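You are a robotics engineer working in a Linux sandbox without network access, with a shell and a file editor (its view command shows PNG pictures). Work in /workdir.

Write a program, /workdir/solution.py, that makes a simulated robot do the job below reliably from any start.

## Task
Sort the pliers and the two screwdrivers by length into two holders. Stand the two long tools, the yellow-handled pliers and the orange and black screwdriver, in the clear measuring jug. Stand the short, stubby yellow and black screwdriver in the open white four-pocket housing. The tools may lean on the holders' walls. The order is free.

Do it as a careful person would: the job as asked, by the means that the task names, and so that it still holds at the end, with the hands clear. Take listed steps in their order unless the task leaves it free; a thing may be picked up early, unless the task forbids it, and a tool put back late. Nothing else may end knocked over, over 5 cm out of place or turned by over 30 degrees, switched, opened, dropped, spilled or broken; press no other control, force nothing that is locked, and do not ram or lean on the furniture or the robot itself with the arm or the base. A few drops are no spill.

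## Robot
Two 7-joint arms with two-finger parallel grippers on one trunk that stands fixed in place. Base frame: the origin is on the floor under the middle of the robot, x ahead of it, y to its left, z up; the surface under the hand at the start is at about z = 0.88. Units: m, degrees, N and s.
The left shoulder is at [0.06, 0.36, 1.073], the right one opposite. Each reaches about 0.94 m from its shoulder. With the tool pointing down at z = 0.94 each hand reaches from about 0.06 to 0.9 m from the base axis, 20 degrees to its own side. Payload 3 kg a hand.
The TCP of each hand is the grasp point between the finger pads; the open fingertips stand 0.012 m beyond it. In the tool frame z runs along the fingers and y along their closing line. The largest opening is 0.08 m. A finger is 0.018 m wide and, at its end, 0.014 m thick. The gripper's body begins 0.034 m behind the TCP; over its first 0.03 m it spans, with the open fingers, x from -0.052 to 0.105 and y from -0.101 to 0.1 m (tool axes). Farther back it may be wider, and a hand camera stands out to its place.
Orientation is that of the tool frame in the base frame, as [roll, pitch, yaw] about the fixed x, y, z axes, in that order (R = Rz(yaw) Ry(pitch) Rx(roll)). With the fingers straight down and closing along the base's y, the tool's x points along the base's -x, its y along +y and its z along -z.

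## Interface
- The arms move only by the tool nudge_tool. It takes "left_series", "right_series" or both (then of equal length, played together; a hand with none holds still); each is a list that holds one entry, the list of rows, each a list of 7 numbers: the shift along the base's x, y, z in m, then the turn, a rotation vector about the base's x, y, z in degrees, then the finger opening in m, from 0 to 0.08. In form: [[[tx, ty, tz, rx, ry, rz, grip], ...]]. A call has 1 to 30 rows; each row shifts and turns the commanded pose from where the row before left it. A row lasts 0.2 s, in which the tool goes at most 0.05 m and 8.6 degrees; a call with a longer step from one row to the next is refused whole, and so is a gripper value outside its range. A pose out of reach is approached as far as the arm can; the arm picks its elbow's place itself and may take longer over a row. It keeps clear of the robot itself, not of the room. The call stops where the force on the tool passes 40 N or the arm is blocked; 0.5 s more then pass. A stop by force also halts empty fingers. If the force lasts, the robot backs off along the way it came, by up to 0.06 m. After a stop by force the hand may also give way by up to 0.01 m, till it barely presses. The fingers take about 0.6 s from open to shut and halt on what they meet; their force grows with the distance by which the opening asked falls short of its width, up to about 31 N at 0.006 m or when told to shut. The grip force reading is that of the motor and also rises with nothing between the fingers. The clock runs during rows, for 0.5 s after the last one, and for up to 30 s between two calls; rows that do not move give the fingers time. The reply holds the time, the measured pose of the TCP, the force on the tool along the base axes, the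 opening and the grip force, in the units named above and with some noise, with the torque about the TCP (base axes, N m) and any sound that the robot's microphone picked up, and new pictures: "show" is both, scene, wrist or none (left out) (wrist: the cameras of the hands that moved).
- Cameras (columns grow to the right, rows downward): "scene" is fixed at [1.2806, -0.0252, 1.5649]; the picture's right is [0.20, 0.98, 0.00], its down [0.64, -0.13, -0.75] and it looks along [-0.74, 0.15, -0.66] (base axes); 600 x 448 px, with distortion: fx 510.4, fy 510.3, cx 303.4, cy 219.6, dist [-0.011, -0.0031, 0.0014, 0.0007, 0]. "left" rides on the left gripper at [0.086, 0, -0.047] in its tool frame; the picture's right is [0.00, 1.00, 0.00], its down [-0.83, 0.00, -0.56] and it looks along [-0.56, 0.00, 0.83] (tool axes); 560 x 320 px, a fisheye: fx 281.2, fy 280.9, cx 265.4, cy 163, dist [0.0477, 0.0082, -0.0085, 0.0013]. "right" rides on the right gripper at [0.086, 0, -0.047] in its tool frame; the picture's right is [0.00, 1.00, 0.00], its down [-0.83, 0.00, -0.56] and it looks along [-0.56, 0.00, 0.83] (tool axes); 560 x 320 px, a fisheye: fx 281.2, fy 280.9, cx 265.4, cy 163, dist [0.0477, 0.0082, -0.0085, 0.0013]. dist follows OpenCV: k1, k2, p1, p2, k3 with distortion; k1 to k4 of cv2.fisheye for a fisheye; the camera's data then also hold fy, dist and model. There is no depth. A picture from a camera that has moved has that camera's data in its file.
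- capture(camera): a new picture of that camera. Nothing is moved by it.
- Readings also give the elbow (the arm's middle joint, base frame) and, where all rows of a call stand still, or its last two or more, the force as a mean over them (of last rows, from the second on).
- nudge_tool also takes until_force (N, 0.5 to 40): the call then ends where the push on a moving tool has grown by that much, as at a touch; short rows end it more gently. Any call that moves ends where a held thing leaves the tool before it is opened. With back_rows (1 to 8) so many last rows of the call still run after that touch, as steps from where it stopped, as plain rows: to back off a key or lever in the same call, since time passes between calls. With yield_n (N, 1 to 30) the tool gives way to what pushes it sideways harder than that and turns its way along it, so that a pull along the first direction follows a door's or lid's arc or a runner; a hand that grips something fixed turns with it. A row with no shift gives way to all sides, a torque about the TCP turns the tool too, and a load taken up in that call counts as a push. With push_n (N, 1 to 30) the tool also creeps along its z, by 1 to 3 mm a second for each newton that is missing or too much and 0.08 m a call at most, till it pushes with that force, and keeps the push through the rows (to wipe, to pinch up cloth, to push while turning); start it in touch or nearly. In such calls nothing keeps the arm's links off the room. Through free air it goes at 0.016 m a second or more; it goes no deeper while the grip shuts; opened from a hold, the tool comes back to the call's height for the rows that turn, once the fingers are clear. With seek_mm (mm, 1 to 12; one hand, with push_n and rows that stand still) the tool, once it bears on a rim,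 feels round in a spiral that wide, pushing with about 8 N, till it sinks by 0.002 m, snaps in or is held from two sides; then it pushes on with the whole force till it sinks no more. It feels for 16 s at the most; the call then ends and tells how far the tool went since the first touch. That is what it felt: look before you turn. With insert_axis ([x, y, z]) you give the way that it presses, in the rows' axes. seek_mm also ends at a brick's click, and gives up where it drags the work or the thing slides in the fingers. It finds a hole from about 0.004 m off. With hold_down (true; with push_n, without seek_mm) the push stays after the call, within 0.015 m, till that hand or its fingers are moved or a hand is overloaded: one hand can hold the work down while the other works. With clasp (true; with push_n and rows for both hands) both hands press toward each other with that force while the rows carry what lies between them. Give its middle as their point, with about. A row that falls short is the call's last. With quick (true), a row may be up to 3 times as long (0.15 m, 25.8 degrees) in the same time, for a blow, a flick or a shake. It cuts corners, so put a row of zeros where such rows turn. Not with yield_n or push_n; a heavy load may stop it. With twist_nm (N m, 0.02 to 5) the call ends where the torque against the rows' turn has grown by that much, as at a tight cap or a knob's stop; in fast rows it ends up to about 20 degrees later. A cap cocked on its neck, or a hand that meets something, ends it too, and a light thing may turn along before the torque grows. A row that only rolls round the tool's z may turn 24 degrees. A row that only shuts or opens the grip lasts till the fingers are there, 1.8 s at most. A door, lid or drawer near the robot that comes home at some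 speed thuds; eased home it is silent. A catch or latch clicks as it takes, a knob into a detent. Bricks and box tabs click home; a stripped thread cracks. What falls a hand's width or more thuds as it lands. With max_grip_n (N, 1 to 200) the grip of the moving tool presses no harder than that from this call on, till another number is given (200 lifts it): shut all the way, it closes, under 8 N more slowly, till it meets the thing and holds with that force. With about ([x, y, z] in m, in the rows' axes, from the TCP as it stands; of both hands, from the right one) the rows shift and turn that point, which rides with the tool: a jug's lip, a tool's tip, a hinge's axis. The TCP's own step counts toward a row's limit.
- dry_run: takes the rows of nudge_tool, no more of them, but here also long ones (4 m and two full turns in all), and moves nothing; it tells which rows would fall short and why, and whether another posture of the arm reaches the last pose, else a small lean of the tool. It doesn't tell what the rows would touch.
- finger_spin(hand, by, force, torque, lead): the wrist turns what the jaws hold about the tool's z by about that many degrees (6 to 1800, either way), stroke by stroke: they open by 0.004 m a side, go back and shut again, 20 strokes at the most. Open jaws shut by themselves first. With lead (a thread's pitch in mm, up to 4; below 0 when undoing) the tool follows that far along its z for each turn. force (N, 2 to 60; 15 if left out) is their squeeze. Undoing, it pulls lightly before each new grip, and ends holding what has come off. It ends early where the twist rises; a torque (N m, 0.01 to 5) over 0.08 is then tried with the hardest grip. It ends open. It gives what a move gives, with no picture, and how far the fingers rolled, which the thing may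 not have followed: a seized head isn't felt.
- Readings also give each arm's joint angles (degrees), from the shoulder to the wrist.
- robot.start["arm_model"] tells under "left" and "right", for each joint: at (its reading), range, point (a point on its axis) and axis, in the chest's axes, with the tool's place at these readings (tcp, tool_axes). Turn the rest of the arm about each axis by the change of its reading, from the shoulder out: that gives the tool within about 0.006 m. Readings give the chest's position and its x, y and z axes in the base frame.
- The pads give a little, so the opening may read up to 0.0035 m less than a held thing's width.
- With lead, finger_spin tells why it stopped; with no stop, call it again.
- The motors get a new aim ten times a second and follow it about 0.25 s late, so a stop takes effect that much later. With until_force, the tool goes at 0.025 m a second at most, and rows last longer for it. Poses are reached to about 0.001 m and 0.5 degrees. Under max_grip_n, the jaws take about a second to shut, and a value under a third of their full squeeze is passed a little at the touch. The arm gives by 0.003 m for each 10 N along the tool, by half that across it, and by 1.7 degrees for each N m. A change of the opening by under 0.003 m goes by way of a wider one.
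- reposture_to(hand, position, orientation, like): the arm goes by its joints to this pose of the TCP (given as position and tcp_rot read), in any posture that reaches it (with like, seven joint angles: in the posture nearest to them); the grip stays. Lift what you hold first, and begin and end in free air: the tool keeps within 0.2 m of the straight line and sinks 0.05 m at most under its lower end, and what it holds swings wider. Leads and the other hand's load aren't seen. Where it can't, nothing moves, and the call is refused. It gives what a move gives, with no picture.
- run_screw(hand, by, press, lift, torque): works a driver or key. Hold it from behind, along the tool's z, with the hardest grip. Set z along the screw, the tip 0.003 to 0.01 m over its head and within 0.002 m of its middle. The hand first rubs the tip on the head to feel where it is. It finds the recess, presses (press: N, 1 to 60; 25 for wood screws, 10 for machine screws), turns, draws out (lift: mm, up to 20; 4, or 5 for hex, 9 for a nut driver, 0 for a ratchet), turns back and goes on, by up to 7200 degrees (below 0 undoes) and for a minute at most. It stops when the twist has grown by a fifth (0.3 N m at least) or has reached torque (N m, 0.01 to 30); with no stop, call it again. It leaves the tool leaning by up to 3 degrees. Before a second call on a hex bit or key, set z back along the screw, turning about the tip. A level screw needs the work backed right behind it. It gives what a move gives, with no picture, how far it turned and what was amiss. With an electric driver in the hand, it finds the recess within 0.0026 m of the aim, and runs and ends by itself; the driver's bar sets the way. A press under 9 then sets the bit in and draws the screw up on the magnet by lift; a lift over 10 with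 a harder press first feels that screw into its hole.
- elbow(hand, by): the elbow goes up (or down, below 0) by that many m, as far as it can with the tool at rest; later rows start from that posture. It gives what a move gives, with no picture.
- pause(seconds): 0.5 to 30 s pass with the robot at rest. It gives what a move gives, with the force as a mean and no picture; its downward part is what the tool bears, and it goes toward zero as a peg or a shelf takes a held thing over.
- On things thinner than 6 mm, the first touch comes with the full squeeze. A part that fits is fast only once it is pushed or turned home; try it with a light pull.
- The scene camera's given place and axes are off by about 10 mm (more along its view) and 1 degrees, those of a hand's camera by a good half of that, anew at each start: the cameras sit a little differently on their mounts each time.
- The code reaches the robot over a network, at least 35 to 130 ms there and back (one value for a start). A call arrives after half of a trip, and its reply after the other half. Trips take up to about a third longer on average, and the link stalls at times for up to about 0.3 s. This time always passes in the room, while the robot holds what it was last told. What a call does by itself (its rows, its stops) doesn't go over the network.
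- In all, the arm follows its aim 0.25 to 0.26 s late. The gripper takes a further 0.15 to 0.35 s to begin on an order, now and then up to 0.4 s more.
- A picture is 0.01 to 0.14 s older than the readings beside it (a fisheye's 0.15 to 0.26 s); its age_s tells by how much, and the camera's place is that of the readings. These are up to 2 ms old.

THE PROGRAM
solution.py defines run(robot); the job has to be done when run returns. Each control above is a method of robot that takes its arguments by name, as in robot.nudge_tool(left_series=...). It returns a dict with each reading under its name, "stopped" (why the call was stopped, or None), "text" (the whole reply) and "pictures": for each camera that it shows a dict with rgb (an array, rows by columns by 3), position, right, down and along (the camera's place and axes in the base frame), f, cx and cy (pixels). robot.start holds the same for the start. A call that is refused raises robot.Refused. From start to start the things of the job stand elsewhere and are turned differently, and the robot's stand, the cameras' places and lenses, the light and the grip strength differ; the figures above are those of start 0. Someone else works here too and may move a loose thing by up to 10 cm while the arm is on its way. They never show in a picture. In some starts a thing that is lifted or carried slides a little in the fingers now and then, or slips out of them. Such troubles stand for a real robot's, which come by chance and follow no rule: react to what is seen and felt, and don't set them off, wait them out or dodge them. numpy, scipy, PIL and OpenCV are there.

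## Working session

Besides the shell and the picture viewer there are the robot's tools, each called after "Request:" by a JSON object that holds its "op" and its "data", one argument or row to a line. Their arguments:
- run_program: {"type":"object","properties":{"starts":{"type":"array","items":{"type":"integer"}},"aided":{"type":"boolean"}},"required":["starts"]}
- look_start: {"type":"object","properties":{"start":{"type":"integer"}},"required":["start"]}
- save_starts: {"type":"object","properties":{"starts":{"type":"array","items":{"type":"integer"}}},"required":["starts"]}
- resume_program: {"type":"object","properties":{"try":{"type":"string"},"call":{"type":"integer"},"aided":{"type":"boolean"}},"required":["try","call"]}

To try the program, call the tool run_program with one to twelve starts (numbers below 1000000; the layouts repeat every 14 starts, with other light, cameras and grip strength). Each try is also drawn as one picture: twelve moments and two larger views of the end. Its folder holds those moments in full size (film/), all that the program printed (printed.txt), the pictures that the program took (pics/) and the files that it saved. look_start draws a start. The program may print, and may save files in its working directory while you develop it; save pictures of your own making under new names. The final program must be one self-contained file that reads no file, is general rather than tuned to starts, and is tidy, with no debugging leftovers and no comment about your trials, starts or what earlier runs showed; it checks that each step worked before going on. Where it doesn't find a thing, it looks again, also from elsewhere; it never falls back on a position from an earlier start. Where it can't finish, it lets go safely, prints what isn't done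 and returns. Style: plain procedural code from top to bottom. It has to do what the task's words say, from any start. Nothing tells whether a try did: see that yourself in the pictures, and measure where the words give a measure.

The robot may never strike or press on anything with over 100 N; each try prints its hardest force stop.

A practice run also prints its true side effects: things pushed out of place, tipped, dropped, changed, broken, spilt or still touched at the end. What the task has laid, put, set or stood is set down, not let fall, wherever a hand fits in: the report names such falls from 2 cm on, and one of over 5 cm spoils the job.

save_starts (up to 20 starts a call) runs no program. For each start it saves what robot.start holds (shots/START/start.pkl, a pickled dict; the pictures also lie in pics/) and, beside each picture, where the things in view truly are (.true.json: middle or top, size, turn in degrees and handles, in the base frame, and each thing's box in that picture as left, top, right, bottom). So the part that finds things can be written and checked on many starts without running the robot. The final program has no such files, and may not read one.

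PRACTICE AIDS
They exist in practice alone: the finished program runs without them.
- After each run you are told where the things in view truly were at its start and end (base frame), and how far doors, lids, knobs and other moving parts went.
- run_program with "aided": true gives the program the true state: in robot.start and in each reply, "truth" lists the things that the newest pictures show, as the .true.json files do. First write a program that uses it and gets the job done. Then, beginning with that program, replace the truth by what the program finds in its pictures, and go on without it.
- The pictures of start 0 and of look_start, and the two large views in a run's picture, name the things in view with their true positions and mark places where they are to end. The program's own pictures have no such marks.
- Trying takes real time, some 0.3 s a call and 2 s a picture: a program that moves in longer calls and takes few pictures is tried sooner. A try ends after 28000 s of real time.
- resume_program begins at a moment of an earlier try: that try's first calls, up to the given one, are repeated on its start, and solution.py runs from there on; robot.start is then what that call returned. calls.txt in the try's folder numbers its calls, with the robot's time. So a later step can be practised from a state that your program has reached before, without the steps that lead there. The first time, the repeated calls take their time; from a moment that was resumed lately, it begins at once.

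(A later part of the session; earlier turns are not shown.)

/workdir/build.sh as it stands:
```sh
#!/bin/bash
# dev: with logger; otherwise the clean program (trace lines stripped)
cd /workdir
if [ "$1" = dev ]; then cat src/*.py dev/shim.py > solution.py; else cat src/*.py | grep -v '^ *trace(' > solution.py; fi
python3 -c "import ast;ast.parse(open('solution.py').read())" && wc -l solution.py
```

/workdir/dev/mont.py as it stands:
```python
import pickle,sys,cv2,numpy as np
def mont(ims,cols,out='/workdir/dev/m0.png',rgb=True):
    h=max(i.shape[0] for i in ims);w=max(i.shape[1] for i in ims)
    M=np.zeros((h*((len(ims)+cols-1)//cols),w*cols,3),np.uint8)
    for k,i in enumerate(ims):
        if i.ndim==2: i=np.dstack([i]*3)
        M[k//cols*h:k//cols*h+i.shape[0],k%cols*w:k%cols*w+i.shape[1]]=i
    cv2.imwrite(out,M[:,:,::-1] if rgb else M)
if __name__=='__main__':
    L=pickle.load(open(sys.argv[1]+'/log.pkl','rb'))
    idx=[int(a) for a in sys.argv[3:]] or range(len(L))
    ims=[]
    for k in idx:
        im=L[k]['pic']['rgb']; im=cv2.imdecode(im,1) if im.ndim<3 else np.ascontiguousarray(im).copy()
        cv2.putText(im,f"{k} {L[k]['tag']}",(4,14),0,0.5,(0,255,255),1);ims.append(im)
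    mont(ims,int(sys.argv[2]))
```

```bash
cd /workdir; cat src/50_job.py dev/shim.py dev/tr.py dev/sub.py
```

```text
# ---------------------------------------------------------------- looking

def look(robot, *cameras):
    hands = [(hand_pose(hand), STATE[hand + "_grip_width"]) for hand in SIDES]
    return [make_view(robot.capture(camera=camera)["pictures"][camera], camera, hands) for camera in cameras]


def tour(robot, hands, lap):
    """Pictures of the bench from the scene camera and these hands; each lap takes them from other places."""
    views = []
    for hand in hands:
        park(robot, hand)
    for hand in hands:
        side = SIDES[hand]
        for x, y, z, swing, pitch in VIEWPOINTS:
            x, y, swing = x - (0, 0.08, 0)[lap], y + (0, 0, 0.1)[lap], swing + (0, 30, -25)[lap]
            move(robot, hand, [(np.array([x, side * y, z]), attitude(180 + side * swing, 0, pitch))])
            views += look(robot, hand)
        park(robot, hand)
    return views + look(robot, "scene")


def locate_tool(views, name):
    """Score and pose of a tool wherever it is: flat on the bench, in a holder, or on top of something."""
    fits = [find_lying_tool(views, name)]
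    if fits[0][0] < 0.8 or name in WORLD:
        fits += [find_standing_tool(views, name, holder) for holder in RIMS if holder in WORLD]
    if max(fit[0] for fit in fits) < 0.65:
        fits += [find_lying_tool(views, name, height) for height in (0.02, 0.045, 0.07)]
    unmoved = [name in WORLD and apart(pose, WORLD[name])[0] < 0.04 for _, pose in fits]
    score, (butt, frame, spread) = fits[np.argmax([fit[0] for fit in fits] + 0.2 * np.array(unmoved))]
    across = unit(np.cross(Z, frame[:, 0]))
    if TOOLS[name]["hinge"]:
        across = frame[:, 1] * np.sign(frame[:, 1] @ across + 1e-9)
    return score, (butt, np.column_stack([frame[:, 0], across, np.cross(frame[:, 0], across)]), spread)


def map_clutter(views):
    """Spheres that cover the tops of all other things on the bench."""
    points = find_clutter(views)
    for name, spheres in known_spheres().items():
        axes, margin = (2, 0.02) if name in RIMS or is_standing(name) else (3, 0.008)
        points = points[(cdist(points[:, :axes], spheres[:, :axes]) - spheres[:, 3]).min(axis=1) > margin]
    grid = level_grid(BENCH, 0, 0.008)
    cells = np.minimum(np.rint((points[:, :2] - grid[0, 0, :2]) / 0.008).astype(int), np.subtract(grid.shape[:2], 1))
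    np.maximum.at(grid[..., 2], tuple(cells.T), points[:, 2])
    grid[..., 2] = ndimage.grey_closing(grid[..., 2], size=(10, 10))
    tops = grid[grid[..., 2] > 0]
    return np.column_stack([tops, np.full(len(tops), 0.002)])


def survey(robot):
    """Find the holders and the tools anew, looking from elsewhere for what is missing.

    While one hand holds a tool, the other looks only for the holders and for what stands in them.
    """
    missing, views = [*RIMS, *(name for name in TOOLS if not HELD or is_standing(name))], []
    for lap in range(3):
        views += tour(robot, [hand for hand in SIDES if hand not in HELD], lap)
        if "bench" not in WORLD:
            calibrate(views)
        for name in list(missing):
            if name in RIMS:
                score, found = find_holder(views, name)
            else:
                score, found = find_standing_tool(views, name, TOOLS[name]["holder"]) if HELD else locate_tool(views, name)
            trace("survey", name, score, found)
            if score > (0.55 if name in TOOLS else 0.18 if name in WORLD or lap == 2 else 0.27):
                WORLD[name] = found
                missing.remove(name)
        if not missing or (HELD and not set(missing) & set(RIMS)):
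            break
    if not HELD:
        for name in missing:
            WORLD.pop(name, None)
        WORLD["clutter"] = map_clutter(views)
    if "bench" not in WORLD and known_spheres():
        extent = np.vstack(list(known_spheres().values()))[:, :2]
        WORLD["bench"] = extent.min(axis=0), extent.max(axis=0)


def confirm_tool(robot, name, hand, tolerance):
    """Look with a hand's camera whether a tool still is where it was; gives its pose as seen now, or None."""
    score, found = fit_lying_tool(look(robot, hand), name, WORLD[name], 0.004, 3, False, least_seen=0.15)
    distance, angle = apart(found, WORLD[name])
    trace("confirm", name, score, found, distance, angle)
    if score > 0.6 and distance < tolerance and angle < 15:
        return found
    print(f"Not seen where expected: the {name}.")
    return None


def confirm_holder(views, holder):
    score, found = fit_holder(views, holder, WORLD[holder], 0.003)
    distance = np.linalg.norm(found[:2] - WORLD[holder][:2])
    trace("holder", holder, score, found, distance)
    return score > 0.13 and distance < 0.009


def measure_held(views, hand):
    """Take note if a tool has clearly slid or pivoted in the fingers; tells whether it was seen."""
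    name, held = HELD[hand]
    pose = hand_pose(hand)
    expected = compose(pose, held)
    unmoved = fit_tool(views, name, expected, *pose, (0, 0, 0), (0, 0, 0), rounds=1)[0]
    score, found = max((fit_tool(views, name, expected, *pose, (shift, 0, shift), (0, angle, 0))
                        for shift, angle in ((0.002, 3), (0.008, 25))), key=lambda fit: fit[0])
    middle = TOOLS[name]["length"] / 2 * X, np.eye(3)
    distance, angle = apart(compose(found, middle), compose(expected, middle))
    trace("held", name, score, found, expected, unmoved, distance, angle)
    if score > max(0.55, 1.2 * unmoved) and (distance > 0.008 or angle > 11):
        print(f"Shifted in the fingers: the {name}.")
        HELD[hand] = name, compose(inverse(pose), found)
    return score > 0.55


def watch(robot, hand, target):
    """Aim a free hand's camera at a point from its own side, if it can be along the other hand's closing line."""
    sideways = np.clip(SIDES[hand] * bearing(hand_pose(other_hand(hand))[1][:, 1]) % 180, 60, 135)
    for distance, side in product((0.3, 0.38, 0.48), (sideways, 95, 120)):
        eye = target + distance * compass(SIDES[hand] * side) + max(0.17, OVERHEAD + 0.03 - target[2]) * Z
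        axes = attitude(SIDES[hand] * side, 0, 34 - np.degrees(np.arctan2(distance, eye[2] - target[2])))
        pose = eye - axes @ (0.086, 0, -0.047), axes
        path = np.isfinite(reach_cost(hand, pose)) and find_route(robot, hand, pose)
        if path and move(robot, hand, path):
            return


# ---------------------------------------------------------------- the job

def pick_up(robot, name, hand, grip, tipping):
    """Take hold of a tool, looking again from above it and before the fingers shut."""
    ORDERED[hand] = grasp_opening(name, grip)
    path = grasp_route(robot, name, WORLD[name], hand, grip, tipping)
    seen = path and move(robot, hand, path) and confirm_tool(robot, name, hand, 0.015)
    if not seen:
        return False
    WORLD[name] = seen
    arrived = move_gently(robot, hand, grasp_pose(name, seen, grip), 5)
    if not confirm_tool(robot, name, hand, 0.012):
        return False
    if not arrived:
        print(f"Something is in the way of the fingers at the {name}.")
        place, axes = hand_pose(hand)
        fingertips = place + (hand_parts(ORDERED[hand])[:2, :3] + 0.014 * Z) @ axes.T
        WORLD["felt"] = np.vstack([WORLD["felt"], np.column_stack([fingertips, (0.004, 0.004)])])
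        return False
    set_fingers(robot, hand, 0)
    trace("shut", name, STATE[hand + "_grip_width"], STATE[hand + "_finger_force"])
    if not 0.6 < STATE[hand + "_grip_width"] / grasp_width(name, grip) < 1.3:
        print(f"The fingers did not shut on the {name}.")
        set_fingers(robot, hand, grasp_opening(name, grip))
        return False
    pose = hand_pose(hand)
    HELD[hand] = name, seated(seen, pose)
    return move(robot, hand, lifting_path(name, seen, pose, tipping), 0.02)


def put_down(robot, hand, grip, lying):
    """Lay the tool in a hand flat on the bench in a pose; the hand opens only once it is down."""
    name = HELD[hand][0]
    pose = grasp_pose(name, lying, grip)
    path = carrying_route(robot, hand, raised(pose, TABLE + 0.02, HELD[hand]), [pose], HELD[hand])
    if not (path and move(robot, hand, path, 0.03)):
        return False
    move_gently(robot, hand, pose, 6)
    trace("laid", name, hand_pose(hand)[0] - pose[0])
    if hand not in HELD or hand_pose(hand)[0][2] > pose[0][2] + 0.012:
        return False
    del HELD[hand]
    set_fingers(robot, hand, grasp_opening(name, grip))
    WORLD[name] = lying
    seen = move(robot, hand, [shifted(hand_pose(hand), 0.1 * Z)], 0.02) and confirm_tool(robot, name, hand, 0.02)
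    WORLD[name] = seen or lying
    return bool(seen)


def lower_into_holder(robot, name, hand, stance):
    """From over its holder, lower a tool till it is felt to stand, and lean it there; tells whether it stands."""
    holder = TOOLS[name]["holder"]
    entry, down, leaning = insertion(name, stance, HELD[hand][1])
    way = unit(down[0] - entry[0])
    touched = not (move_gently(robot, hand, entry, 3) and move_gently(robot, hand, shifted(down, -0.008 * way), 3))
    trace("lowered", name, hand_pose(hand)[0] - down[0], touched)
    if hand not in HELD or apart(hand_pose(hand), down)[0] > 0.014:
        return False
    if not confirm_holder(look(robot, other_hand(hand), hand, "scene"), holder):
        return False
    if not touched:
        move(robot, hand, [shifted(down, 0.012 * way)], 0.002, until_force=3)
    trace("touch", name, hand_pose(hand)[0] - down[0])
    if hand not in HELD or not STATE["stopped"]:
        return False
    if holder == "housing":
        leaning = shifted(leaning, hand_pose(hand)[0] - down[0])
        move(robot, hand, [hand_pose(hand)] * 4 + [leaning] * 4, 0.005, push_n=2.5, insert_axis=[0, 0, -1])
        trace("leant", name, hand_pose(hand)[0] - leaning[0], STATE.get(hand + "_mean force"))
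    return hand in HELD


def stand_up(robot, name, hand):
    """Stand the tool in a hand in its holder while the other hand watches; tells whether it is seen standing."""
    holder, observer = TOOLS[name]["holder"], other_hand(hand)
    for _ in range(5):
        if hand not in HELD:
            return False
        held = HELD[hand][1]
        choice = choose_placement(robot, name, hand, held, placements(name, hand, held))
        if not choice:
            return False
        stance, path = choice
        trace("stance", name, hand, stance, hand_angles(hand, path[-1]), len(path))
        if not move(robot, hand, path, 0.03):
            continue
        watch(robot, observer, np.append(WORLD[holder][:2], (FLOOR + path[-1][0][2]) / 2))
        views = look(robot, observer, hand, "scene")
        if not (still_holding(hand) and measure_held(views, hand)) or apart(HELD[hand][1], held)[1] > 8:
            park(robot, observer)
            continue
        if confirm_holder(views, holder) and lower_into_holder(robot, name, hand, stance):
            del HELD[hand]
            set_fingers(robot, hand, STATE[hand + "_grip_width"] + RELEASE)
            move(robot, hand, [shifted(hand_pose(hand), -0.06 * stance[1][:, 0])], 0.01)
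            move(robot, hand, [raised(hand_pose(hand), OVERHEAD)])
            score, WORLD[name] = find_standing_tool(look(robot, observer, hand, "scene"), name, holder)
            trace("standing", name, score, WORLD[name], is_standing(name))
            return score > 0.55 and is_standing(name)
        if hand in HELD:
            print(f"The {name} did not go into the {holder} as expected.")
            move(robot, hand, [insertion(name, stance, HELD[hand][1])[0]], 0.01)
            park(robot, observer)
            move_aside(robot, hand)
            survey(robot)
    return False


def move_aside(robot, hand):
    """Carry a tool out of the cameras' way, on the hand's own side and still over the bench."""
    if hand in HELD:
        pose, load = hand_pose(hand), HELD[hand]
        place = np.array([max(0.62, WORLD["bench"][0][0] + 0.15), 0.42 * SIDES[hand], TABLE])
        axes = attitude(180, 0, hand_angles(hand, pose)[2])
        place[2] = clearing_height(hand, (place, axes), load, CARRY)
        move(robot, hand, carrying_route(robot, hand, (place, axes), [], load) or [raised(pose, HIGH, load)], 0.03)


def lay_aside(robot, hand, grip):
    """Lay a tool that is still held on a free spot nearby; failing that, lower it where it is till it touches."""
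    name = HELD[hand][0]
    spots, level = free_spots(name, 3000), level_pose(name)
    costs = grasp_cost(name, level, hand, grip, obstacles(name), False, spots) if len(spots[0]) else np.zeros(0)
    for index in cheapest(costs + 3 * np.linalg.norm(spots[0] - hand_pose(hand)[0], axis=1), 8):
        if hand in HELD:
            put_down(robot, hand, grip, compose(pick(spots, index), level))
    if hand in HELD:
        pose = hand_pose(hand)
        move_gently(robot, hand, (np.append(pose[0][:2], TABLE + 0.018), pose[1]), 4)
        HELD.pop(hand, None)
        set_fingers(robot, hand, grasp_opening(name, grip))


def advance(robot, name, hand, grip, spot):
    """Stand a tool in its holder, or lay it at a spot from which that can be done; tells whether all went well."""
    done = pick_up(robot, name, hand, grip, not spot)
    done = done and (put_down(robot, hand, grip, spot) if spot else stand_up(robot, name, hand))
    if hand in HELD:
        park(robot, other_hand(hand))
        lay_aside(robot, hand, grip)
    FAILED[name, hand, grip] += 0 if done else 1
    return done


def run(robot):
    STATE.update(robot.start)
    survey(robot)
    tries, checked = dict.fromkeys(TOOLS, 18), True
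    while True:
        waiting = [name for name, tool in TOOLS.items()
                   if tries[name] > 0 and name in WORLD and tool["holder"] in WORLD and not is_standing(name)]
        if checked and not waiting:
            break
        done = False
        for name in waiting:
            plan = choose_plan(robot, name)
            trace("way", name, plan)
            tries[name] -= 1 if plan else 4
            if plan:
                done = advance(robot, name, *plan)
                break
            print(f"No hand can take the {name} from there.")
        for hand in sorted(SIDES, key=lambda hand: hand_pose(hand)[0][2]):
            park(robot, hand)
        if not done:
            survey(robot)
        checked = not done
    for name, tool in TOOLS.items():
        print(f"{'Done' if is_standing(name) else 'Not done'}: stand the {name} in the {tool['holder']}.")


# ---- development logger (not part of the final program)
import pickle as _pk, time as _tm, traceback as _tb
_LOG, _TXT, _TRUTH = [], [], {}
_NAMES = {"cross screwdriver": "long screwdriver"}
np.set_printoptions(precision=4, suppress=True, linewidth=200)
def _fmt(v):
    if isinstance(v, tuple) and len(v) in (2, 3) and getattr(v[1], "shape", None) == (3, 3):
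        return f"[{v[0][0]:.4f} {v[0][1]:.4f} {v[0][2]:.4f} yaw {bearing(v[1][:, 0]):.1f} inc {np.degrees(np.arcsin(-v[1][2, 0])):.1f}" + (f" sp {v[2]:.1f}]" if len(v) > 2 and v[2] else "]")
    if isinstance(v, (float, np.floating)): return f"{v:.4g}"
    if isinstance(v, (tuple, list)): return "(" + " ".join(_fmt(x) for x in v) + ")"
    return str(v)
def trace(*a):
    line = f"{STATE.get('time_s', 0):6.1f} c{_N[0]} p{len(_LOG)} " + " ".join(_fmt(v) for v in a)
    t = _TRUTH.get(a[1]) if len(a) > 1 and isinstance(a[1], str) else None
    if t and a[0] in ("survey", "confirm", "held", "standing", "holder"):
        if "top" in t: line += f"  T{t['top'][:2]} {t['yaw']}"
        elif len(a) > 3 and isinstance(a[3], tuple):
            mid = a[3][0] + a[3][1][:, 0] * TOOLS[a[1]]["length"] / 2
            line += f"  dT{np.round((mid - t['centre']) * 1000).astype(int)}"
            if a[0] == "held": line += f" dE{np.round((a[4][0] + a[4][1][:, 0] * TOOLS[a[1]]['length'] / 2 - t['centre']) * 1000).astype(int)}"
            if a[0] in ("held", "standing") and t.get("handles"): line += f" Tinc {np.degrees(np.arcsin(unit(np.subtract(t['handles'][0], t['centre']))[2])):.0f}"
    _TXT.append(line)
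_N = [0]
_print = print
def print(*a):
    trace("PRINT", " ".join(map(str, a))); _print(*a)
def _small(p): return dict(p, rgb=cv2.imencode(".jpg", p["rgb"], [cv2.IMWRITE_JPEG_QUALITY, 97, cv2.IMWRITE_JPEG_SAMPLING_FACTOR, cv2.IMWRITE_JPEG_SAMPLING_FACTOR_444])[1])
class _Spy:
    def __init__(s, r): s.r, s.start, s.Refused = r, r.start, r.Refused
    def __getattr__(s, k):
        def call(**kw):
            _N[0] += 1
            try: reply = getattr(s.r, k)(**kw)
            except s.r.Refused as e:
                trace("REFUSED", k, str(e)[:200]); raise
            for t in reply.get("truth") or []: _TRUTH[_NAMES.get(t["name"], t["name"])] = t
            if k == "capture":
                _LOG.append(dict(cam=kw["camera"], pic=_small(reply["pictures"][kw["camera"]]), truth=reply.get("truth"), tag="", world=dict(WORLD), held=dict(HELD),
                                 state={a: b for a, b in STATE.items() if a not in ("pictures", "text", "truth", "arm_model")}))
            elif k == "dry_run":
                if "every row" not in reply["text"]: trace("dry", reply["text"][:150])
            else:
                extra = [l[:100] for l in reply["text"].split("\n") if l and "joints allow" not in l and not l.startswith(("left_", "right_", "chest", "time"))]
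                if extra or k != "nudge_tool": trace("reply", k, *extra)
            return reply
        return call
_run, _move = run, move
def move(robot, hand, path, *a, **kw):
    ok = _move(robot, hand, path, *a, **kw)
    if not ok and not STATE["stopped"]: trace("SHORT", hand, apart(hand_pose(hand), path[-1]), STATE[hand + "_joint angles"])
    return ok
def run(robot):
    t0 = _tm.time()
    try: _run(_Spy(robot))
    except Exception:
        _TXT.append(_tb.format_exc()); _print(_tb.format_exc()[-600:])
    trace("end", _tm.time() - t0)
    open("trace.txt", "w").write("\n".join(_TXT) + "\n")
    _pk.dump(_LOG, open("log.pkl", "wb")); _pk.dump(MOUNT, open("mount.pkl", "wb"))
import sys,glob,re
for arg in sys.argv[1:]:
    d = arg if arg.startswith('runs') else sorted(glob.glob(f'runs/*_start{arg}'))[-1]
    print('==',d)
    n=0; last=''
    for l in open(d+'/trace.txt'):
        l=re.sub(r"(left|right) joints allow a turn about the tool's z of: \[.*?\]",'',l).rstrip()
        if l.endswith('reply nudge_tool'): continue
        if ' dry ' in l:
            n+=1
            if n==1: print(l[:150])
            continue
        if n>1: print(f'        ... {n} dry lines')
        n=0
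        if ' survey ' in l:
            m=re.match(r'\s*(\S+) (c\d+) (p\d+) survey (\D+) ([\d.e-]+) (.*)',l)
            if m:
                key=m.group(2)
                dt=re.search(r'dT\[.*\]',l)
                print(('' if key==last else f'\n{m.group(1):>6} {key} {m.group(3)} survey')+f' | {m.group(4)[:6]} {float(m.group(5)):.2f} {dt.group(0) if dt else ""}',end='')
                last=key; continue
        if last: print(); last=''
        print(l[:190].replace('screwdriver ','').replace('the force on the tool changed by as much as was asked','force'))
def sub(f,a,b):
    s=open(f).read(); assert s.count(a)==1,(f,a,s.count(a))
    open(f,'w').write(s.replace(a,b))
def block(f,start,end,new):
    s=open(f).read(); a=s.index(start); b=s.index(end,a+1) if end else len(s)
    open(f,'w').write(s[:a]+new+s[b:])
H,C,F,M,P,J=['/workdir/src/'+n for n in('00_head.py','10_camera.py','20_find.py','30_motion.py','40_plan.py','50_job.py')]
```

```bash
cd /workdir; cp -r src dev/src_ctx4; cat dev/lab.py; echo ------; cat dev/t20.py; echo ------; cat dev/t19.py; ls runs | tail -20; ./build.sh dev
```

```text
import glob,pickle,sys,time,json,os
import numpy as np,cv2
sys.path.insert(0,'/workdir/dev')
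from mont import mont
np.set_printoptions(precision=4,suppress=True,linewidth=170)
for f in sorted(glob.glob('/workdir/src/*.py')): exec(compile(open(f).read(),f,'exec'))
def trace(*a): pass
def load(run,idx=None):
    L=pickle.load(open(f'/workdir/runs/{run}/log.pkl','rb'))
    for k in MOUNT: MOUNT[k]=np.zeros(6)
    for f in (f'/workdir/dev/mount_{run}.pkl',f'/workdir/runs/{run}/mount.pkl'):
        if os.path.exists(f): MOUNT.update(pickle.load(open(f,'rb')))
    V=[];T={}
    for k,e in enumerate(L):
        if idx is not None and k not in idx: continue
        hands=[]
        if e['pic']['rgb'].ndim<3: e['pic']['rgb']=cv2.imdecode(e['pic']['rgb'],1)
        if 'state' in e:
            STATE.update(e['state']);hands=[(hand_pose(h),STATE[h+'_grip_width']) for h in SIDES]
        v=make_view(e['pic'],e['cam'],hands);v.update({a:e.get(a) for a in('tag','truth','state','world','held')});V.append(v)
        for t in e['truth'] or []:
            n={'cross screwdriver':'long screwdriver'}.get(t['name'],t['name'])
            if n in('battery module','knurled terminal nut'): n+=str(round(t['centre'][1],1))
            T.setdefault(n,t)
    return V,T
RUNS=[f'007_start{s}' for s in range(20,32)]
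def overlay(v,name,pose,size=110,zoom=4,layer=None,spread=None):
    tool=TOOLS[name];c,r,lv=tool_stations(tool,0.002);c=c+lv*spread_of(pose);P=pose[0]+c@pose[1].T
    eye=camera_pose(v)[0];ac=unit(np.cross(pose[1][:,0],eye-P));tw=np.cross(ac,pose[1][:,0])
    pts=np.vstack([P+ac*r[:,None],P-ac*r[:,None]])
    marks=[pose[0]+s*pose[1][:,0]+np.interp(s,c[:len(c)//(2 if name=='pliers' else 1),0],r[:len(c)//(2 if name=='pliers' else 1)])*(np.cos(a)*tw[0]+np.sin(a)*ac[0]) for b in tool['painted']+tool['dark'] for s in b for a in np.linspace(-1.5,1.5,9)]
    u,w=project(v,pts);cu,cw=np.median(u),np.median(w)
    M=np.array([[zoom,0,zoom*(size/2-cu)],[0,zoom,zoom*(size/2-cw)]],float)
    src=v['rgb'] if layer is None else (np.dstack([v[tool['paint']],v['dark'],1-v['clear']])*255).astype(np.uint8)
    im=cv2.warpAffine(np.ascontiguousarray(src),M,(int(size*zoom),)*2,flags=cv2.INTER_CUBIC)
    if layer is None: im=(255*(im/255.)**0.7).astype(np.uint8)
    for Q,col in((pts,(0,255,255)),(np.array(marks),(255,0,255))):
        for a,b in zip(*project(v,Q)):
            if abs(a)<1e4 and abs(b)<1e4: cv2.circle(im,(int(M[0,0]*a+M[0,2]),int(M[1,1]*b+M[1,2])),1,col,-1)
    return im
------
exec(open('dev/lab.py').read())
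def draw(v,name,pose,col=(0,255,255)):
    tool=TOOLS[name];c,r,lv=tool_stations(tool,0.002);c=c+lv*spread_of(pose);P=pose[0]+c@pose[1].T
    eye=camera_pose(v)[0];ac=unit(np.cross(pose[1][:,0],eye-P))
    im=v.setdefault('im',v['rgb'].copy())
    for a,b in zip(*project(v,np.vstack([P+ac*r[:,None],P-ac*r[:,None]]))):
        if abs(a)<1e4 and abs(b)<1e4: cv2.circle(im,(int(a),int(b)),1,col,-1)
    return im
def tile(ims,cols,f='dev/m0.png'):
    h,w=max(i.shape[0] for i in ims),max(i.shape[1] for i in ims)
    ims=[cv2.copyMakeBorder(i,0,h-i.shape[0],0,w-i.shape[1],0) for i in ims]
    ims+=[0*ims[0]]*(-len(ims)%cols)
    cv2.imwrite(f,np.vstack([np.hstack(ims[k:k+cols]) for k in range(0,len(ims),cols)])[:,:,::-1])
------
exec(open('/workdir/dev/lab.py').read())
class Fake:
    class Refused(Exception): pass
    def dry_run(s,**k):
        rows=list(k.values())[0][0]; assert len(rows)<=30,len(rows)
        return {'text':'every row is in reach'}
robot=Fake()
for run in RUNS if len(sys.argv)<2 else [f'007_start{s}' for s in sys.argv[1:]]:
    V,T=load(run,[12])
    WORLD.clear(); WORLD.update(pickle.load(open(f'/workdir/dev/world_{run}.pkl','rb'))); WORLD['felt']=np.zeros((0,4))
    def put(h,p):
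        STATE[h+'_position']=p[0]; STATE[h+'_tcp_rot']=Rotation.from_matrix(p[1]).as_euler('xyz',degrees=True)
        STATE[h+'_joint angles']=[0]*6+[-45]
    for name in TOOLS:
        print(run[-2:],name[:4],end=' ')
        for k in range(3):
            for h in SIDES: put(h,rest_pose(h))
            t0=time.time(); plan=choose_plan(robot,name)
            print('->',plan and (plan[0][0],np.round(plan[1],3).tolist()),f'{time.time()-t0:.1f}s',end=' ')
            if not plan: break
            hand,grip,spot=plan
            gp=grasp_pose(name,WORLD[name],grip); held=seated(WORLD[name],gp)
            put(hand,lifting_path(name,WORLD[name],gp,not spot)[-1]); t0=time.time()
            if spot:
                pose=grasp_pose(name,spot,grip)
                path=carrying_route(robot,hand,raised(pose,TABLE+.02,(name,held)),[pose],(name,held)); WORLD[name]=spot
            else:
                st,path=choose_placement(robot,name,hand,held,placements(name,hand,held)); WORLD[name]=st
            low=[round(100*(tool_spheres(name,compose(p,held))[:,2].min()-TABLE)) for p in path]
            print('RELAY' if spot else '',low[::2],f'{time.time()-t0:.1f}s',end='\n      ' if spot else '')
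            if not spot: break
        print(flush=True)
011_start20
012_start42
012_start43
012_start44
012_start45
013_start45
014_start45
015_start42
015_start45
015_start46
015_start47
016_start47
017_start47
018_start47
019_start47
020_start47
021_start47
022_start49
022_start50
022_start52
1381 solution.py
```

Request:
{"op": "run_program", "data": {
  "starts": [66,51,53,54],
  "aided": true
}}

```text
start 66: the program ran to its end; ended at 414 s after 219 calls; force stops 0; side effects: none; picture: runs/023_start66/film.png
truly, at the start (base frame, m): pliers middle [0.561, -0.112, 0.888], turned -60.0 degrees; jug top [0.641, 0.124, 0.884], turned -84.0 degrees; cross screwdriver middle [0.589, 0.338, 0.895], turned 146.0 degrees; stubby screwdriver middle [0.492, 0.118, 0.896], turned -115.0 degrees; housing top [0.85, 0.072, 0.884], turned -79.0 degrees; knurled terminal nut middle [0.815, -0.19, 0.946], turned -94.0 degrees; measuring jug middle [0.642, 0.109, 0.952], turned -84.0 degrees; knurled terminal nut middle [0.754, 0.3, 0.946], turned -87.0 degrees; battery module middle [0.81, -0.26, 0.913], turned -94.0 degrees; knurled terminal nut middle [0.805, -0.33, 0.946], turned -94.0 degrees; module housing middle [0.85, 0.072, 0.905], turned -79.0 degrees; battery module middle [0.75, 0.37, 0.913], turned -87.0 degrees; knurled terminal nut middle [0.746, 0.44, 0.946], turned -87.0 degrees
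truly, at the end (base frame, m): pliers middle [0.649, 0.139, 0.965], turned -134.0 degrees; jug top [0.642, 0.124, 0.884], turned -85.0 degrees; cross screwdriver middle [0.625, 0.141, 0.975], turned -113.0 degrees; stubby screwdriver middle [0.565, 0.134, 0.896], turned -116.0 degrees; housing top [0.85, 0.072, 0.884], turned -79.0 degrees; knurled terminal nut middle [0.746, 0.44, 0.946], turned -87.0 degrees; knurled terminal nut middle [0.754, 0.3, 0.946], turned -87.0 degrees; battery module middle [0.75, 0.37, 0.913], turned -87.0 degrees; sponge middle [0.75, -0.475, 0.896]; measuring jug middle [0.643, 0.109, 0.952], turned -85.0 degrees
truly, parts that move: emergency stop button slides from 0 (shut) to 8 (open) mm: 0 at the start, 0 to 0 on the way, 0 at the end; test button slides from 0 (shut) to 3 (open) mm: -0 at the start, -0 to -0 on the way, -0 at the end; reset button slides from 0 (shut) to 3 (open) mm: -0 at the start, -0 to -0 on the way, -0 at the end; probe switch turns from 0 (shut) to 90 (open) degrees: 0 at the start, 0 to 0 on the way, 0 at the end; test range dial turns from 0 (shut) to 90 (open) degrees: 0 at the start, 0 to 0 on the way, 0 at the end; tester power switch turns from 0 (shut) to 90 (open) degrees: 90 at the start, 90 to 90 on the way, 90 at the end; air shut-off valve turns from 0 (shut) to 90 (open) degrees: 90 at the start, 90 to 90 on the way, 90 at the end; charge start button slides from 0 (shut) to 3 (open) mm: -0 at the start, -0 to -0 on the way, -0 at the end
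Not seen where expected: the stubby screwdriver.
No hand can take the stubby screwdriver from there.
No hand can take the stubby screwdriver from there.
No hand can take the stubby screwdriver from there.
No hand can take the stubby screwdriver from there.
No hand can take the stubby screwdriver from there.
Not done: stand the stubby screwdriver in the housing.
Done: stand the pliers in the jug.
Done: stand the long screwdriver in the jug.

start 51: the program ran to its end; ended at 735 s after 398 calls; force stops 0; side effects: none; picture: runs/023_start51/film.png
truly, at the start (base frame, m): pliers middle [0.602, -0.236, 0.888], turned 7.0 degrees; jug top [0.839, 0.152, 0.884], turned 92.0 degrees; cross screwdriver middle [0.474, 0.242, 0.895], turned 77.0 degrees; stubby screwdriver middle [0.502, -0.07, 0.896], turned 47.0 degrees; housing top [0.739, -0.04, 0.884], turned -152.0 degrees; knurled terminal nut middle [0.805, -0.33, 0.946], turned -94.0 degrees; knurled terminal nut middle [0.754, 0.3, 0.946], turned -87.0 degrees; knurled terminal nut middle [0.815, -0.19, 0.946], turned -94.0 degrees; battery module middle [0.81, -0.26, 0.913], turned -94.0 degrees; battery module middle [0.75, 0.37, 0.913], turned -87.0 degrees; measuring jug middle [0.839, 0.167, 0.952], turned 92.0 degrees; knurled terminal nut middle [0.746, 0.44, 0.946], turned -87.0 degrees; sponge middle [0.75, -0.475, 0.896]; module housing middle [0.739, -0.04, 0.905], turned -152.0 degrees; hex key middle [0.88, -0.46, 0.882], turned 110.0 degrees; probe switch middle [0.92, 0.265, 0.93], turned to 0.0 degrees (shut 0.0, open 90.0)
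truly, at the end (base frame, m): pliers middle [0.86, 0.167, 0.968], turned -159.0 degrees; jug top [0.839, 0.152, 0.884], turned 92.0 degrees; cross screwdriver middle [0.821, 0.126, 0.98], turned 112.0 degrees; stubby screwdriver middle [0.656, -0.059, 0.926], turned -13.0 degrees; housing top [0.738, -0.04, 0.884], turned -152.0 degrees; knurled terminal nut middle [0.746, 0.44, 0.946], turned -87.0 degrees; knurled terminal nut middle [0.754, 0.3, 0.946], turned -87.0 degrees; battery module middle [0.75, 0.37, 0.913], turned -87.0 degrees; sponge middle [0.75, -0.475, 0.896]
truly, parts that move: probe switch turns from 0 (shut) to 90 (open) degrees: 0 at the start, 0 to 0 on the way, 0 at the end; emergency stop button slides from 0 (shut) to 8 (open) mm: 0 at the start, 0 to 0 on the way, 0 at the end; test button slides from 0 (shut) to 3 (open) mm: -0 at the start, -0 to -0 on the way, -0 at the end; reset button slides from 0 (shut) to 3 (open) mm: -0 at the start, -0 to -0 on the way, -0 at the end; test range dial turns from 0 (shut) to 90 (open) degrees: 0 at the start, 0 to 0 on the way, 0 at the end; tester power switch turns from 0 (shut) to 90 (open) degrees: 90 at the start, 90 to 90 on the way, 90 at the end; air shut-off valve turns from 0 (shut) to 90 (open) degrees: 90 at the start, 90 to 90 on the way, 90 at the end; charge start button slides from 0 (shut) to 3 (open) mm: -0 at the start, -0 to -0 on the way, -0 at the end
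Something is in the way of the fingers at the stubby screwdriver.
Slipped out of the left hand: the stubby screwdriver.
Slipped out of the right hand: the pliers.
Slipped out of the left hand: the pliers.
Slipped out of the left hand: the long screwdriver.
Done: stand the stubby screwdriver in the housing.
Done: stand the pliers in the jug.
Done: stand the long screwdriver in the jug.

start 53: the program ran to its end; ended at 444 s after 259 calls; force stops 0; side effects: none; picture: runs/023_start53/film.png
truly, at the start (base frame, m): pliers middle [0.613, -0.321, 0.888], turned 7.0 degrees; jug top [0.77, 0.15, 0.884], turned 90.0 degrees; cross screwdriver middle [0.554, 0.278, 0.895], turned 106.0 degrees; stubby screwdriver middle [0.573, -0.026, 0.896], turned 62.0 degrees; housing top [0.745, -0.025, 0.884], turned -156.0 degrees; measuring jug middle [0.77, 0.165, 0.952], turned 90.0 degrees; knurled terminal nut middle [0.855, -0.33, 0.946], turned -94.0 degrees; knurled terminal nut middle [0.865, -0.19, 0.946], turned -94.0 degrees; knurled terminal nut middle [0.804, 0.3, 0.946], turned -87.0 degrees; battery module middle [0.86, -0.26, 0.913], turned -94.0 degrees; module housing middle [0.745, -0.025, 0.905], turned -156.0 degrees; sponge middle [0.8, -0.475, 0.896]; battery module middle [0.8, 0.37, 0.913], turned -87.0 degrees; knurled terminal nut middle [0.796, 0.44, 0.946], turned -87.0 degrees
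truly, at the end (base frame, m): pliers middle [0.757, 0.151, 0.963], turned -1.0 degrees; jug top [0.769, 0.149, 0.884], turned 89.0 degrees; cross screwdriver middle [0.779, 0.18, 0.984], turned -157.0 degrees; stubby screwdriver middle [0.657, -0.04, 0.931], turned -21.0 degrees; housing top [0.744, -0.025, 0.884], turned -156.0 degrees; knurled terminal nut middle [0.796, 0.44, 0.946], turned -87.0 degrees
truly, parts that move: test button slides from 0 (shut) to 3 (open) mm: -0 at the start, -0 to -0 on the way, -0 at the end; emergency stop button slides from 0 (shut) to 8 (open) mm: 0 at the start, 0 to 0 on the way, 0 at the end; reset button slides from 0 (shut) to 3 (open) mm: -0 at the start, -0 to -0 on the way, -0 at the end; probe switch turns from 0 (shut) to 90 (open) degrees: 0 at the start, 0 to 0 on the way, 0 at the end; test range dial turns from 0 (shut) to 90 (open) degrees: 0 at the start, 0 to 0 on the way, 0 at the end; tester power switch turns from 0 (shut) to 90 (open) degrees: 90 at the start, 90 to 90 on the way, 90 at the end; right clamp arm turns from 0 (shut) to 85 (open) degrees: 0 at the start, 0 to 0 on the way, 0 at the end; air shut-off valve turns from 0 (shut) to 90 (open) degrees: 90 at the start, 90 to 90 on the way, 90 at the end
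Something is in the way of the fingers at the pliers.
Done: stand the stubby screwdriver in the housing.
Done: stand the pliers in the jug.
Done: stand the long screwdriver in the jug.

start 54: the program ran to its end; ended at 576 s after 333 calls; force stops 0; side effects: none; picture: runs/023_start54/film.png
truly, at the start (base frame, m): pliers middle [0.68, -0.234, 0.888], turned 172.0 degrees; jug top [0.81, 0.178, 0.884], turned 3.0 degrees; cross screwdriver middle [0.549, 0.184, 0.895], turned -148.0 degrees; stubby screwdriver middle [0.59, 0.049, 0.896], turned -41.0 degrees; housing top [0.732, -0.033, 0.884], turned 74.0 degrees; module housing middle [0.732, -0.033, 0.905], turned 74.0 degrees; measuring jug middle [0.825, 0.179, 0.952], turned 3.0 degrees; knurled terminal nut middle [0.804, 0.35, 0.946], turned -87.0 degrees; knurled terminal nut middle [0.865, -0.14, 0.946], turned -94.0 degrees; knurled terminal nut middle [0.855, -0.279, 0.946], turned -94.0 degrees; battery module middle [0.8, 0.42, 0.913], turned -87.0 degrees; battery module middle [0.86, -0.21, 0.913], turned -94.0 degrees; knurled terminal nut middle [0.796, 0.49, 0.946], turned -87.0 degrees; sponge middle [0.8, -0.425, 0.896]
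truly, at the end (base frame, m): pliers middle [0.826, 0.191, 0.966], turned -146.0 degrees; jug top [0.81, 0.179, 0.884], turned 3.0 degrees; cross screwdriver middle [0.809, 0.172, 0.973], turned 106.0 degrees; stubby screwdriver middle [0.688, -0.112, 0.931], turned -26.0 degrees; housing top [0.732, -0.033, 0.884], turned 74.0 degrees; knurled terminal nut middle [0.796, 0.49, 0.946], turned -87.0 degrees
truly, parts that move: emergency stop button slides from 0 (shut) to 8 (open) mm: 0 at the start, 0 to 0 on the way, 0 at the end; reset button slides from 0 (shut) to 3 (open) mm: -0 at the start, -0 to -0 on the way, -0 at the end; test button slides from 0 (shut) to 3 (open) mm: -0 at the start, -0 to -0 on the way, -0 at the end; probe switch turns from 0 (shut) to 90 (open) degrees: 0 at the start, 0 to 0 on the way, 0 at the end; test range dial turns from 0 (shut) to 90 (open) degrees: 0 at the start, 0 to 0 on the way, 0 at the end; air shut-off valve turns from 0 (shut) to 90 (open) degrees: 90 at the start, 90 to 90 on the way, 90 at the end; tester power switch turns from 0 (shut) to 90 (open) degrees: 90 at the start, 90 to 90 on the way, 90 at the end; right clamp arm turns from 0 (shut) to 85 (open) degrees: 0 at the start, 0 to 0 on the way, 0 at the end
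The fingers did not shut on the pliers.
Not seen where expected: the pliers.
The long screwdriver did not go into the jug as expected.
The long screwdriver did not go into the jug as expected.
Done: stand the stubby screwdriver in the housing.
Done: stand the pliers in the jug.
Done: stand the long screwdriver in the jug.
```

```bash
cd /workdir; python3 dev/tr.py 66 | cut -c1-200 | head -70
```

```text
== runs/023_start66

  49.4 c31 p13 survey | housin 0.51  | jug 0.39  | stubby 1.25 dT[ 1  2 -4] | pliers 1.05 dT[7 3 0] | long s 1.35 dT[ 2 -1 -4]
  49.4 c31 p13 ways stubby ((0.3 r 0.018 36) (0.5 l 0.018 45) (0.7 r 0.018 45) (1.2 r 0.018 26))
  49.4 c35 p13 way stubby (right (0.024 155 0 25) [0.6521 -0.1094 0.8975 yaw -37.1 inc 7.0])
  74.2 c39 p14 confirm stubby 1.828 [0.5144 0.1616 0.8975 yaw -117.2 inc 7.0] 0.001934 2.827  dT[ 1  2 -4]
  79.9 c42 p15 confirm stubby 0 [0.5153 0.1637 0.8975 yaw -115.1 inc 7.0] 0.002307 2.004  dT[-70 -13  -4]
  79.9 c42 p15 PRINT Not seen where expected: the stubby screwdriver.

 132.8 c72 p28 survey | housin 0.52  | jug 0.37  | stubby 1.50 dT[ 1  1 -4] | pliers 1.05 dT[8 3 0] | long s 1.36 dT[ 2 -1 -4]
 132.8 c72 p28 ways stubby ((0.3 r 0.018 36) (0.5 l 0.018 45) (0.7 r 0.018 45) (1.2 r 0.018 26))
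 132.8 c72 p28 way stubby None
 132.8 c72 p28 PRINT No hand can take the stubby from there.
 132.8 c72 p28 ways pliers ((2 r 0.022 45) (2.2 l 0.022 36) (2.2 l 0.022 45) (2.5 l 0.017 45))
 132.8 c74 p28 way pliers (right (0.022 0 0 45) None)
 162.1 c78 p29 confirm pliers 1.1 [0.5249 -0.0348 0.8880 yaw -59.9 inc -0.0] 0.001154 0.3086  dT[7 2 0]
 167.8 c81 p30 confirm pliers 1.111 [0.5251 -0.0347 0.8880 yaw -60.0 inc -0.0] 0.0001983 0.07632  dT[7 2 0]
 169.8 c82 p30 shut pliers 0.0541 20.7
 173.8 c84 p30 stance pliers right [0.6536 0.1298 1.0540 yaw -159.7 inc 79.4] (197.4 0.5484 -34.67) 21
 184.8 c91 p33 held pliers 0.9571 [0.6822 0.1418 1.2099 yaw -161.2 inc 79.5] [0.6804 0.1412 1.2105 yaw -161.3 inc 79.3] 0.8571 0.002191 0.1754  dT[ 2 -7 -2] dE[ 0 -8 -2] Tinc 76
 184.8 c91 p33 holder jug 0.2863 [  0.6429   0.1243 277.677 ] 0.002614  T[0.641, 0.124] -84.0
 195.7 c95 p33 lowered pliers [0.0018 0.0005 0.0081] False
 195.7 c98 p36 holder jug 0.2116 [  0.6415   0.1252 373.5648] 0.002313  T[0.641, 0.124] -84.0
 195.7 c99 p36 reply nudge_tool stopped in row 7 (right hand): force; the commanded
 198.3 c99 p36 touch pliers [-0.0008 -0.0006 -0.0007]
 203.4 c105 p39 standing pliers 0.8597 [0.6812 0.1393 1.0470 yaw -157.7 inc 70.4 sp 6.7] True  dT[  5 -11   0] Tinc 69
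 212.7 c109 p39 ways stubby ((0.3 r 0.018 36) (0.7 r 0.018 45) (1.2 r 0.018 26) (4.1 l 0.018 26))
 212.7 c109 p39 way stubby None
 212.7 c109 p39 PRINT No hand can take the stubby from there.
 212.7 c109 p39 ways long ((1.7 r 0.028 45) (2 r 0.028 36) (2.3 l 0.028 45) (2.4 l 0.028 26))
 212.7 c113 p39 way long (left (0.05 0 0 0) [0.6264 -0.1423 0.8965 yaw 127.3 inc 3.3])
 222.1 c116 p40 confirm long 1.115 [0.6747 0.2793 0.8965 yaw 145.1 inc 3.3] 0.0009721 0.8746  dT[ 2  0 -4]
 227.8 c119 p41 confirm long 0.9327 [0.6783 0.2847 0.8965 yaw 148.9 inc 3.3] 0.006537 3.775  dT[ 2 -1 -4]
 229.8 c120 p41 shut long 0.0329 21.1
 238.6 c125 p41 reply nudge_tool stopped in row 4 (left hand): force; the commanded p
 240.5 c125 p41 laid long [-0.0011  0.0012  0.001 ]
 244.3 c128 p42 confirm long 1.114 [0.6243 -0.1423 0.8965 yaw 126.9 inc 3.3] 0.002045 0.4299  dT[ 3 -1 -4]
 249.3 c130 p42 ways stubby ((0.3 r 0.018 36) (0.7 r 0.018 45) (1.2 r 0.018 26) (3.5 l 0.018 45))
 249.3 c130 p42 way stubby None
 249.3 c130 p42 PRINT No hand can take the stubby from there.
 249.3 c130 p42 ways long ((2.3 l 0.028 26) (2.6 r 0.028 26) (2.8 l 0.028 45) (2.8 r 0.028 36))
 249.3 c132 p42 way long (right (0.028 0 0 26) None)
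 258.1 c135 p43 confirm long 1.125 [0.6242 -0.1423 0.8965 yaw 127.1 inc 3.3] 0.000146 0.2414  dT[ 3 -1 -4]
 263.9 c138 p44 confirm long 1.088 [0.6267 -0.1403 0.8965 yaw 129.3 inc 3.3] 0.003138 2.161  dT[ 2 -1 -4]
 265.9 c139 p44 shut long 0.033 20.8
 269.1 c141 p44 stance long right [0.6324 0.1689 1.0793 yaw -105.1 inc 73.2] (236.3 5.501 -44.8) 22
 279.9 c148 p47 held long 1.351 [0.6478 0.2224 1.2618 yaw -105.4 inc 73.5] [0.6481 0.2229 1.2626 yaw -105.9 inc 73.1] 1.281 0.001036 0.4755  dT[2 6 0] dE[2 5 1] Tinc 69
 279.9 c148 p47 holder jug 0.249 [  0.6438   0.1225 331.8983] 0.00318  T[0.642, 0.124] -84.0
 291.2 c151 p47 lowered long [0.0009 0.0027 0.0079] False
 291.2 c154 p50 holder jug 0.219 [  0.6433   0.1253 428.5748] 0.003466  T[0.642, 0.124] -84.0
 291.2 c155 p50 reply nudge_tool stopped in row 5 (right hand): force; the commanded
 293.5 c155 p50 touch long [0.0004 0.0005 0.003 ]
 298.7 c161 p53 standing long 0.8428 [0.6487 0.1897 1.0648 yaw -124.3 inc 62.4] True  dT[-3 10 -1] Tinc 56
 307.3 c165 p53 ways stubby ((0.3 r 0.018 36) (0.7 r 0.018 45) (1.2 r 0.018 26) (4.6 l 0.018 26))
 307.3 c165 p53 way stubby None
 307.3 c165 p53 PRINT No hand can take the stubby from there.

 353.0 c192 p66 survey | housin 0.51  | jug 0.23  | stubby 1.45 dT[ 1  1 -4] | pliers 0.77 dT[  6 -13   0] | long s 1.09 dT[ 2  4 -3]
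 353.0 c192 p66 ways stubby ((0.3 r 0.018 36) (0.6 r 0.018 45) (1.2 r 0.018 26) (3.7 l 0.018 26))
 353.0 c192 p66 way stubby None
 353.0 c192 p66 PRINT No hand can take the stubby from there.

 413.3 c219 p79 survey | housin 0.49  | jug 0.23  | stubby 1.46 dT[ 0  1 -4] | pliers 0.78 dT[  5 -13   0] | long s 1.09 dT[ 1  4 -3]
 413.3 c219 p79 PRINT Not done: stand the stubby in the housing.
 413.3 c219 p79 PRINT Done: stand the pliers in the jug.
 413.3 c219 p79 PRINT Done: stand the long in the jug.
 413.3 c219 p79 end 620.7
```

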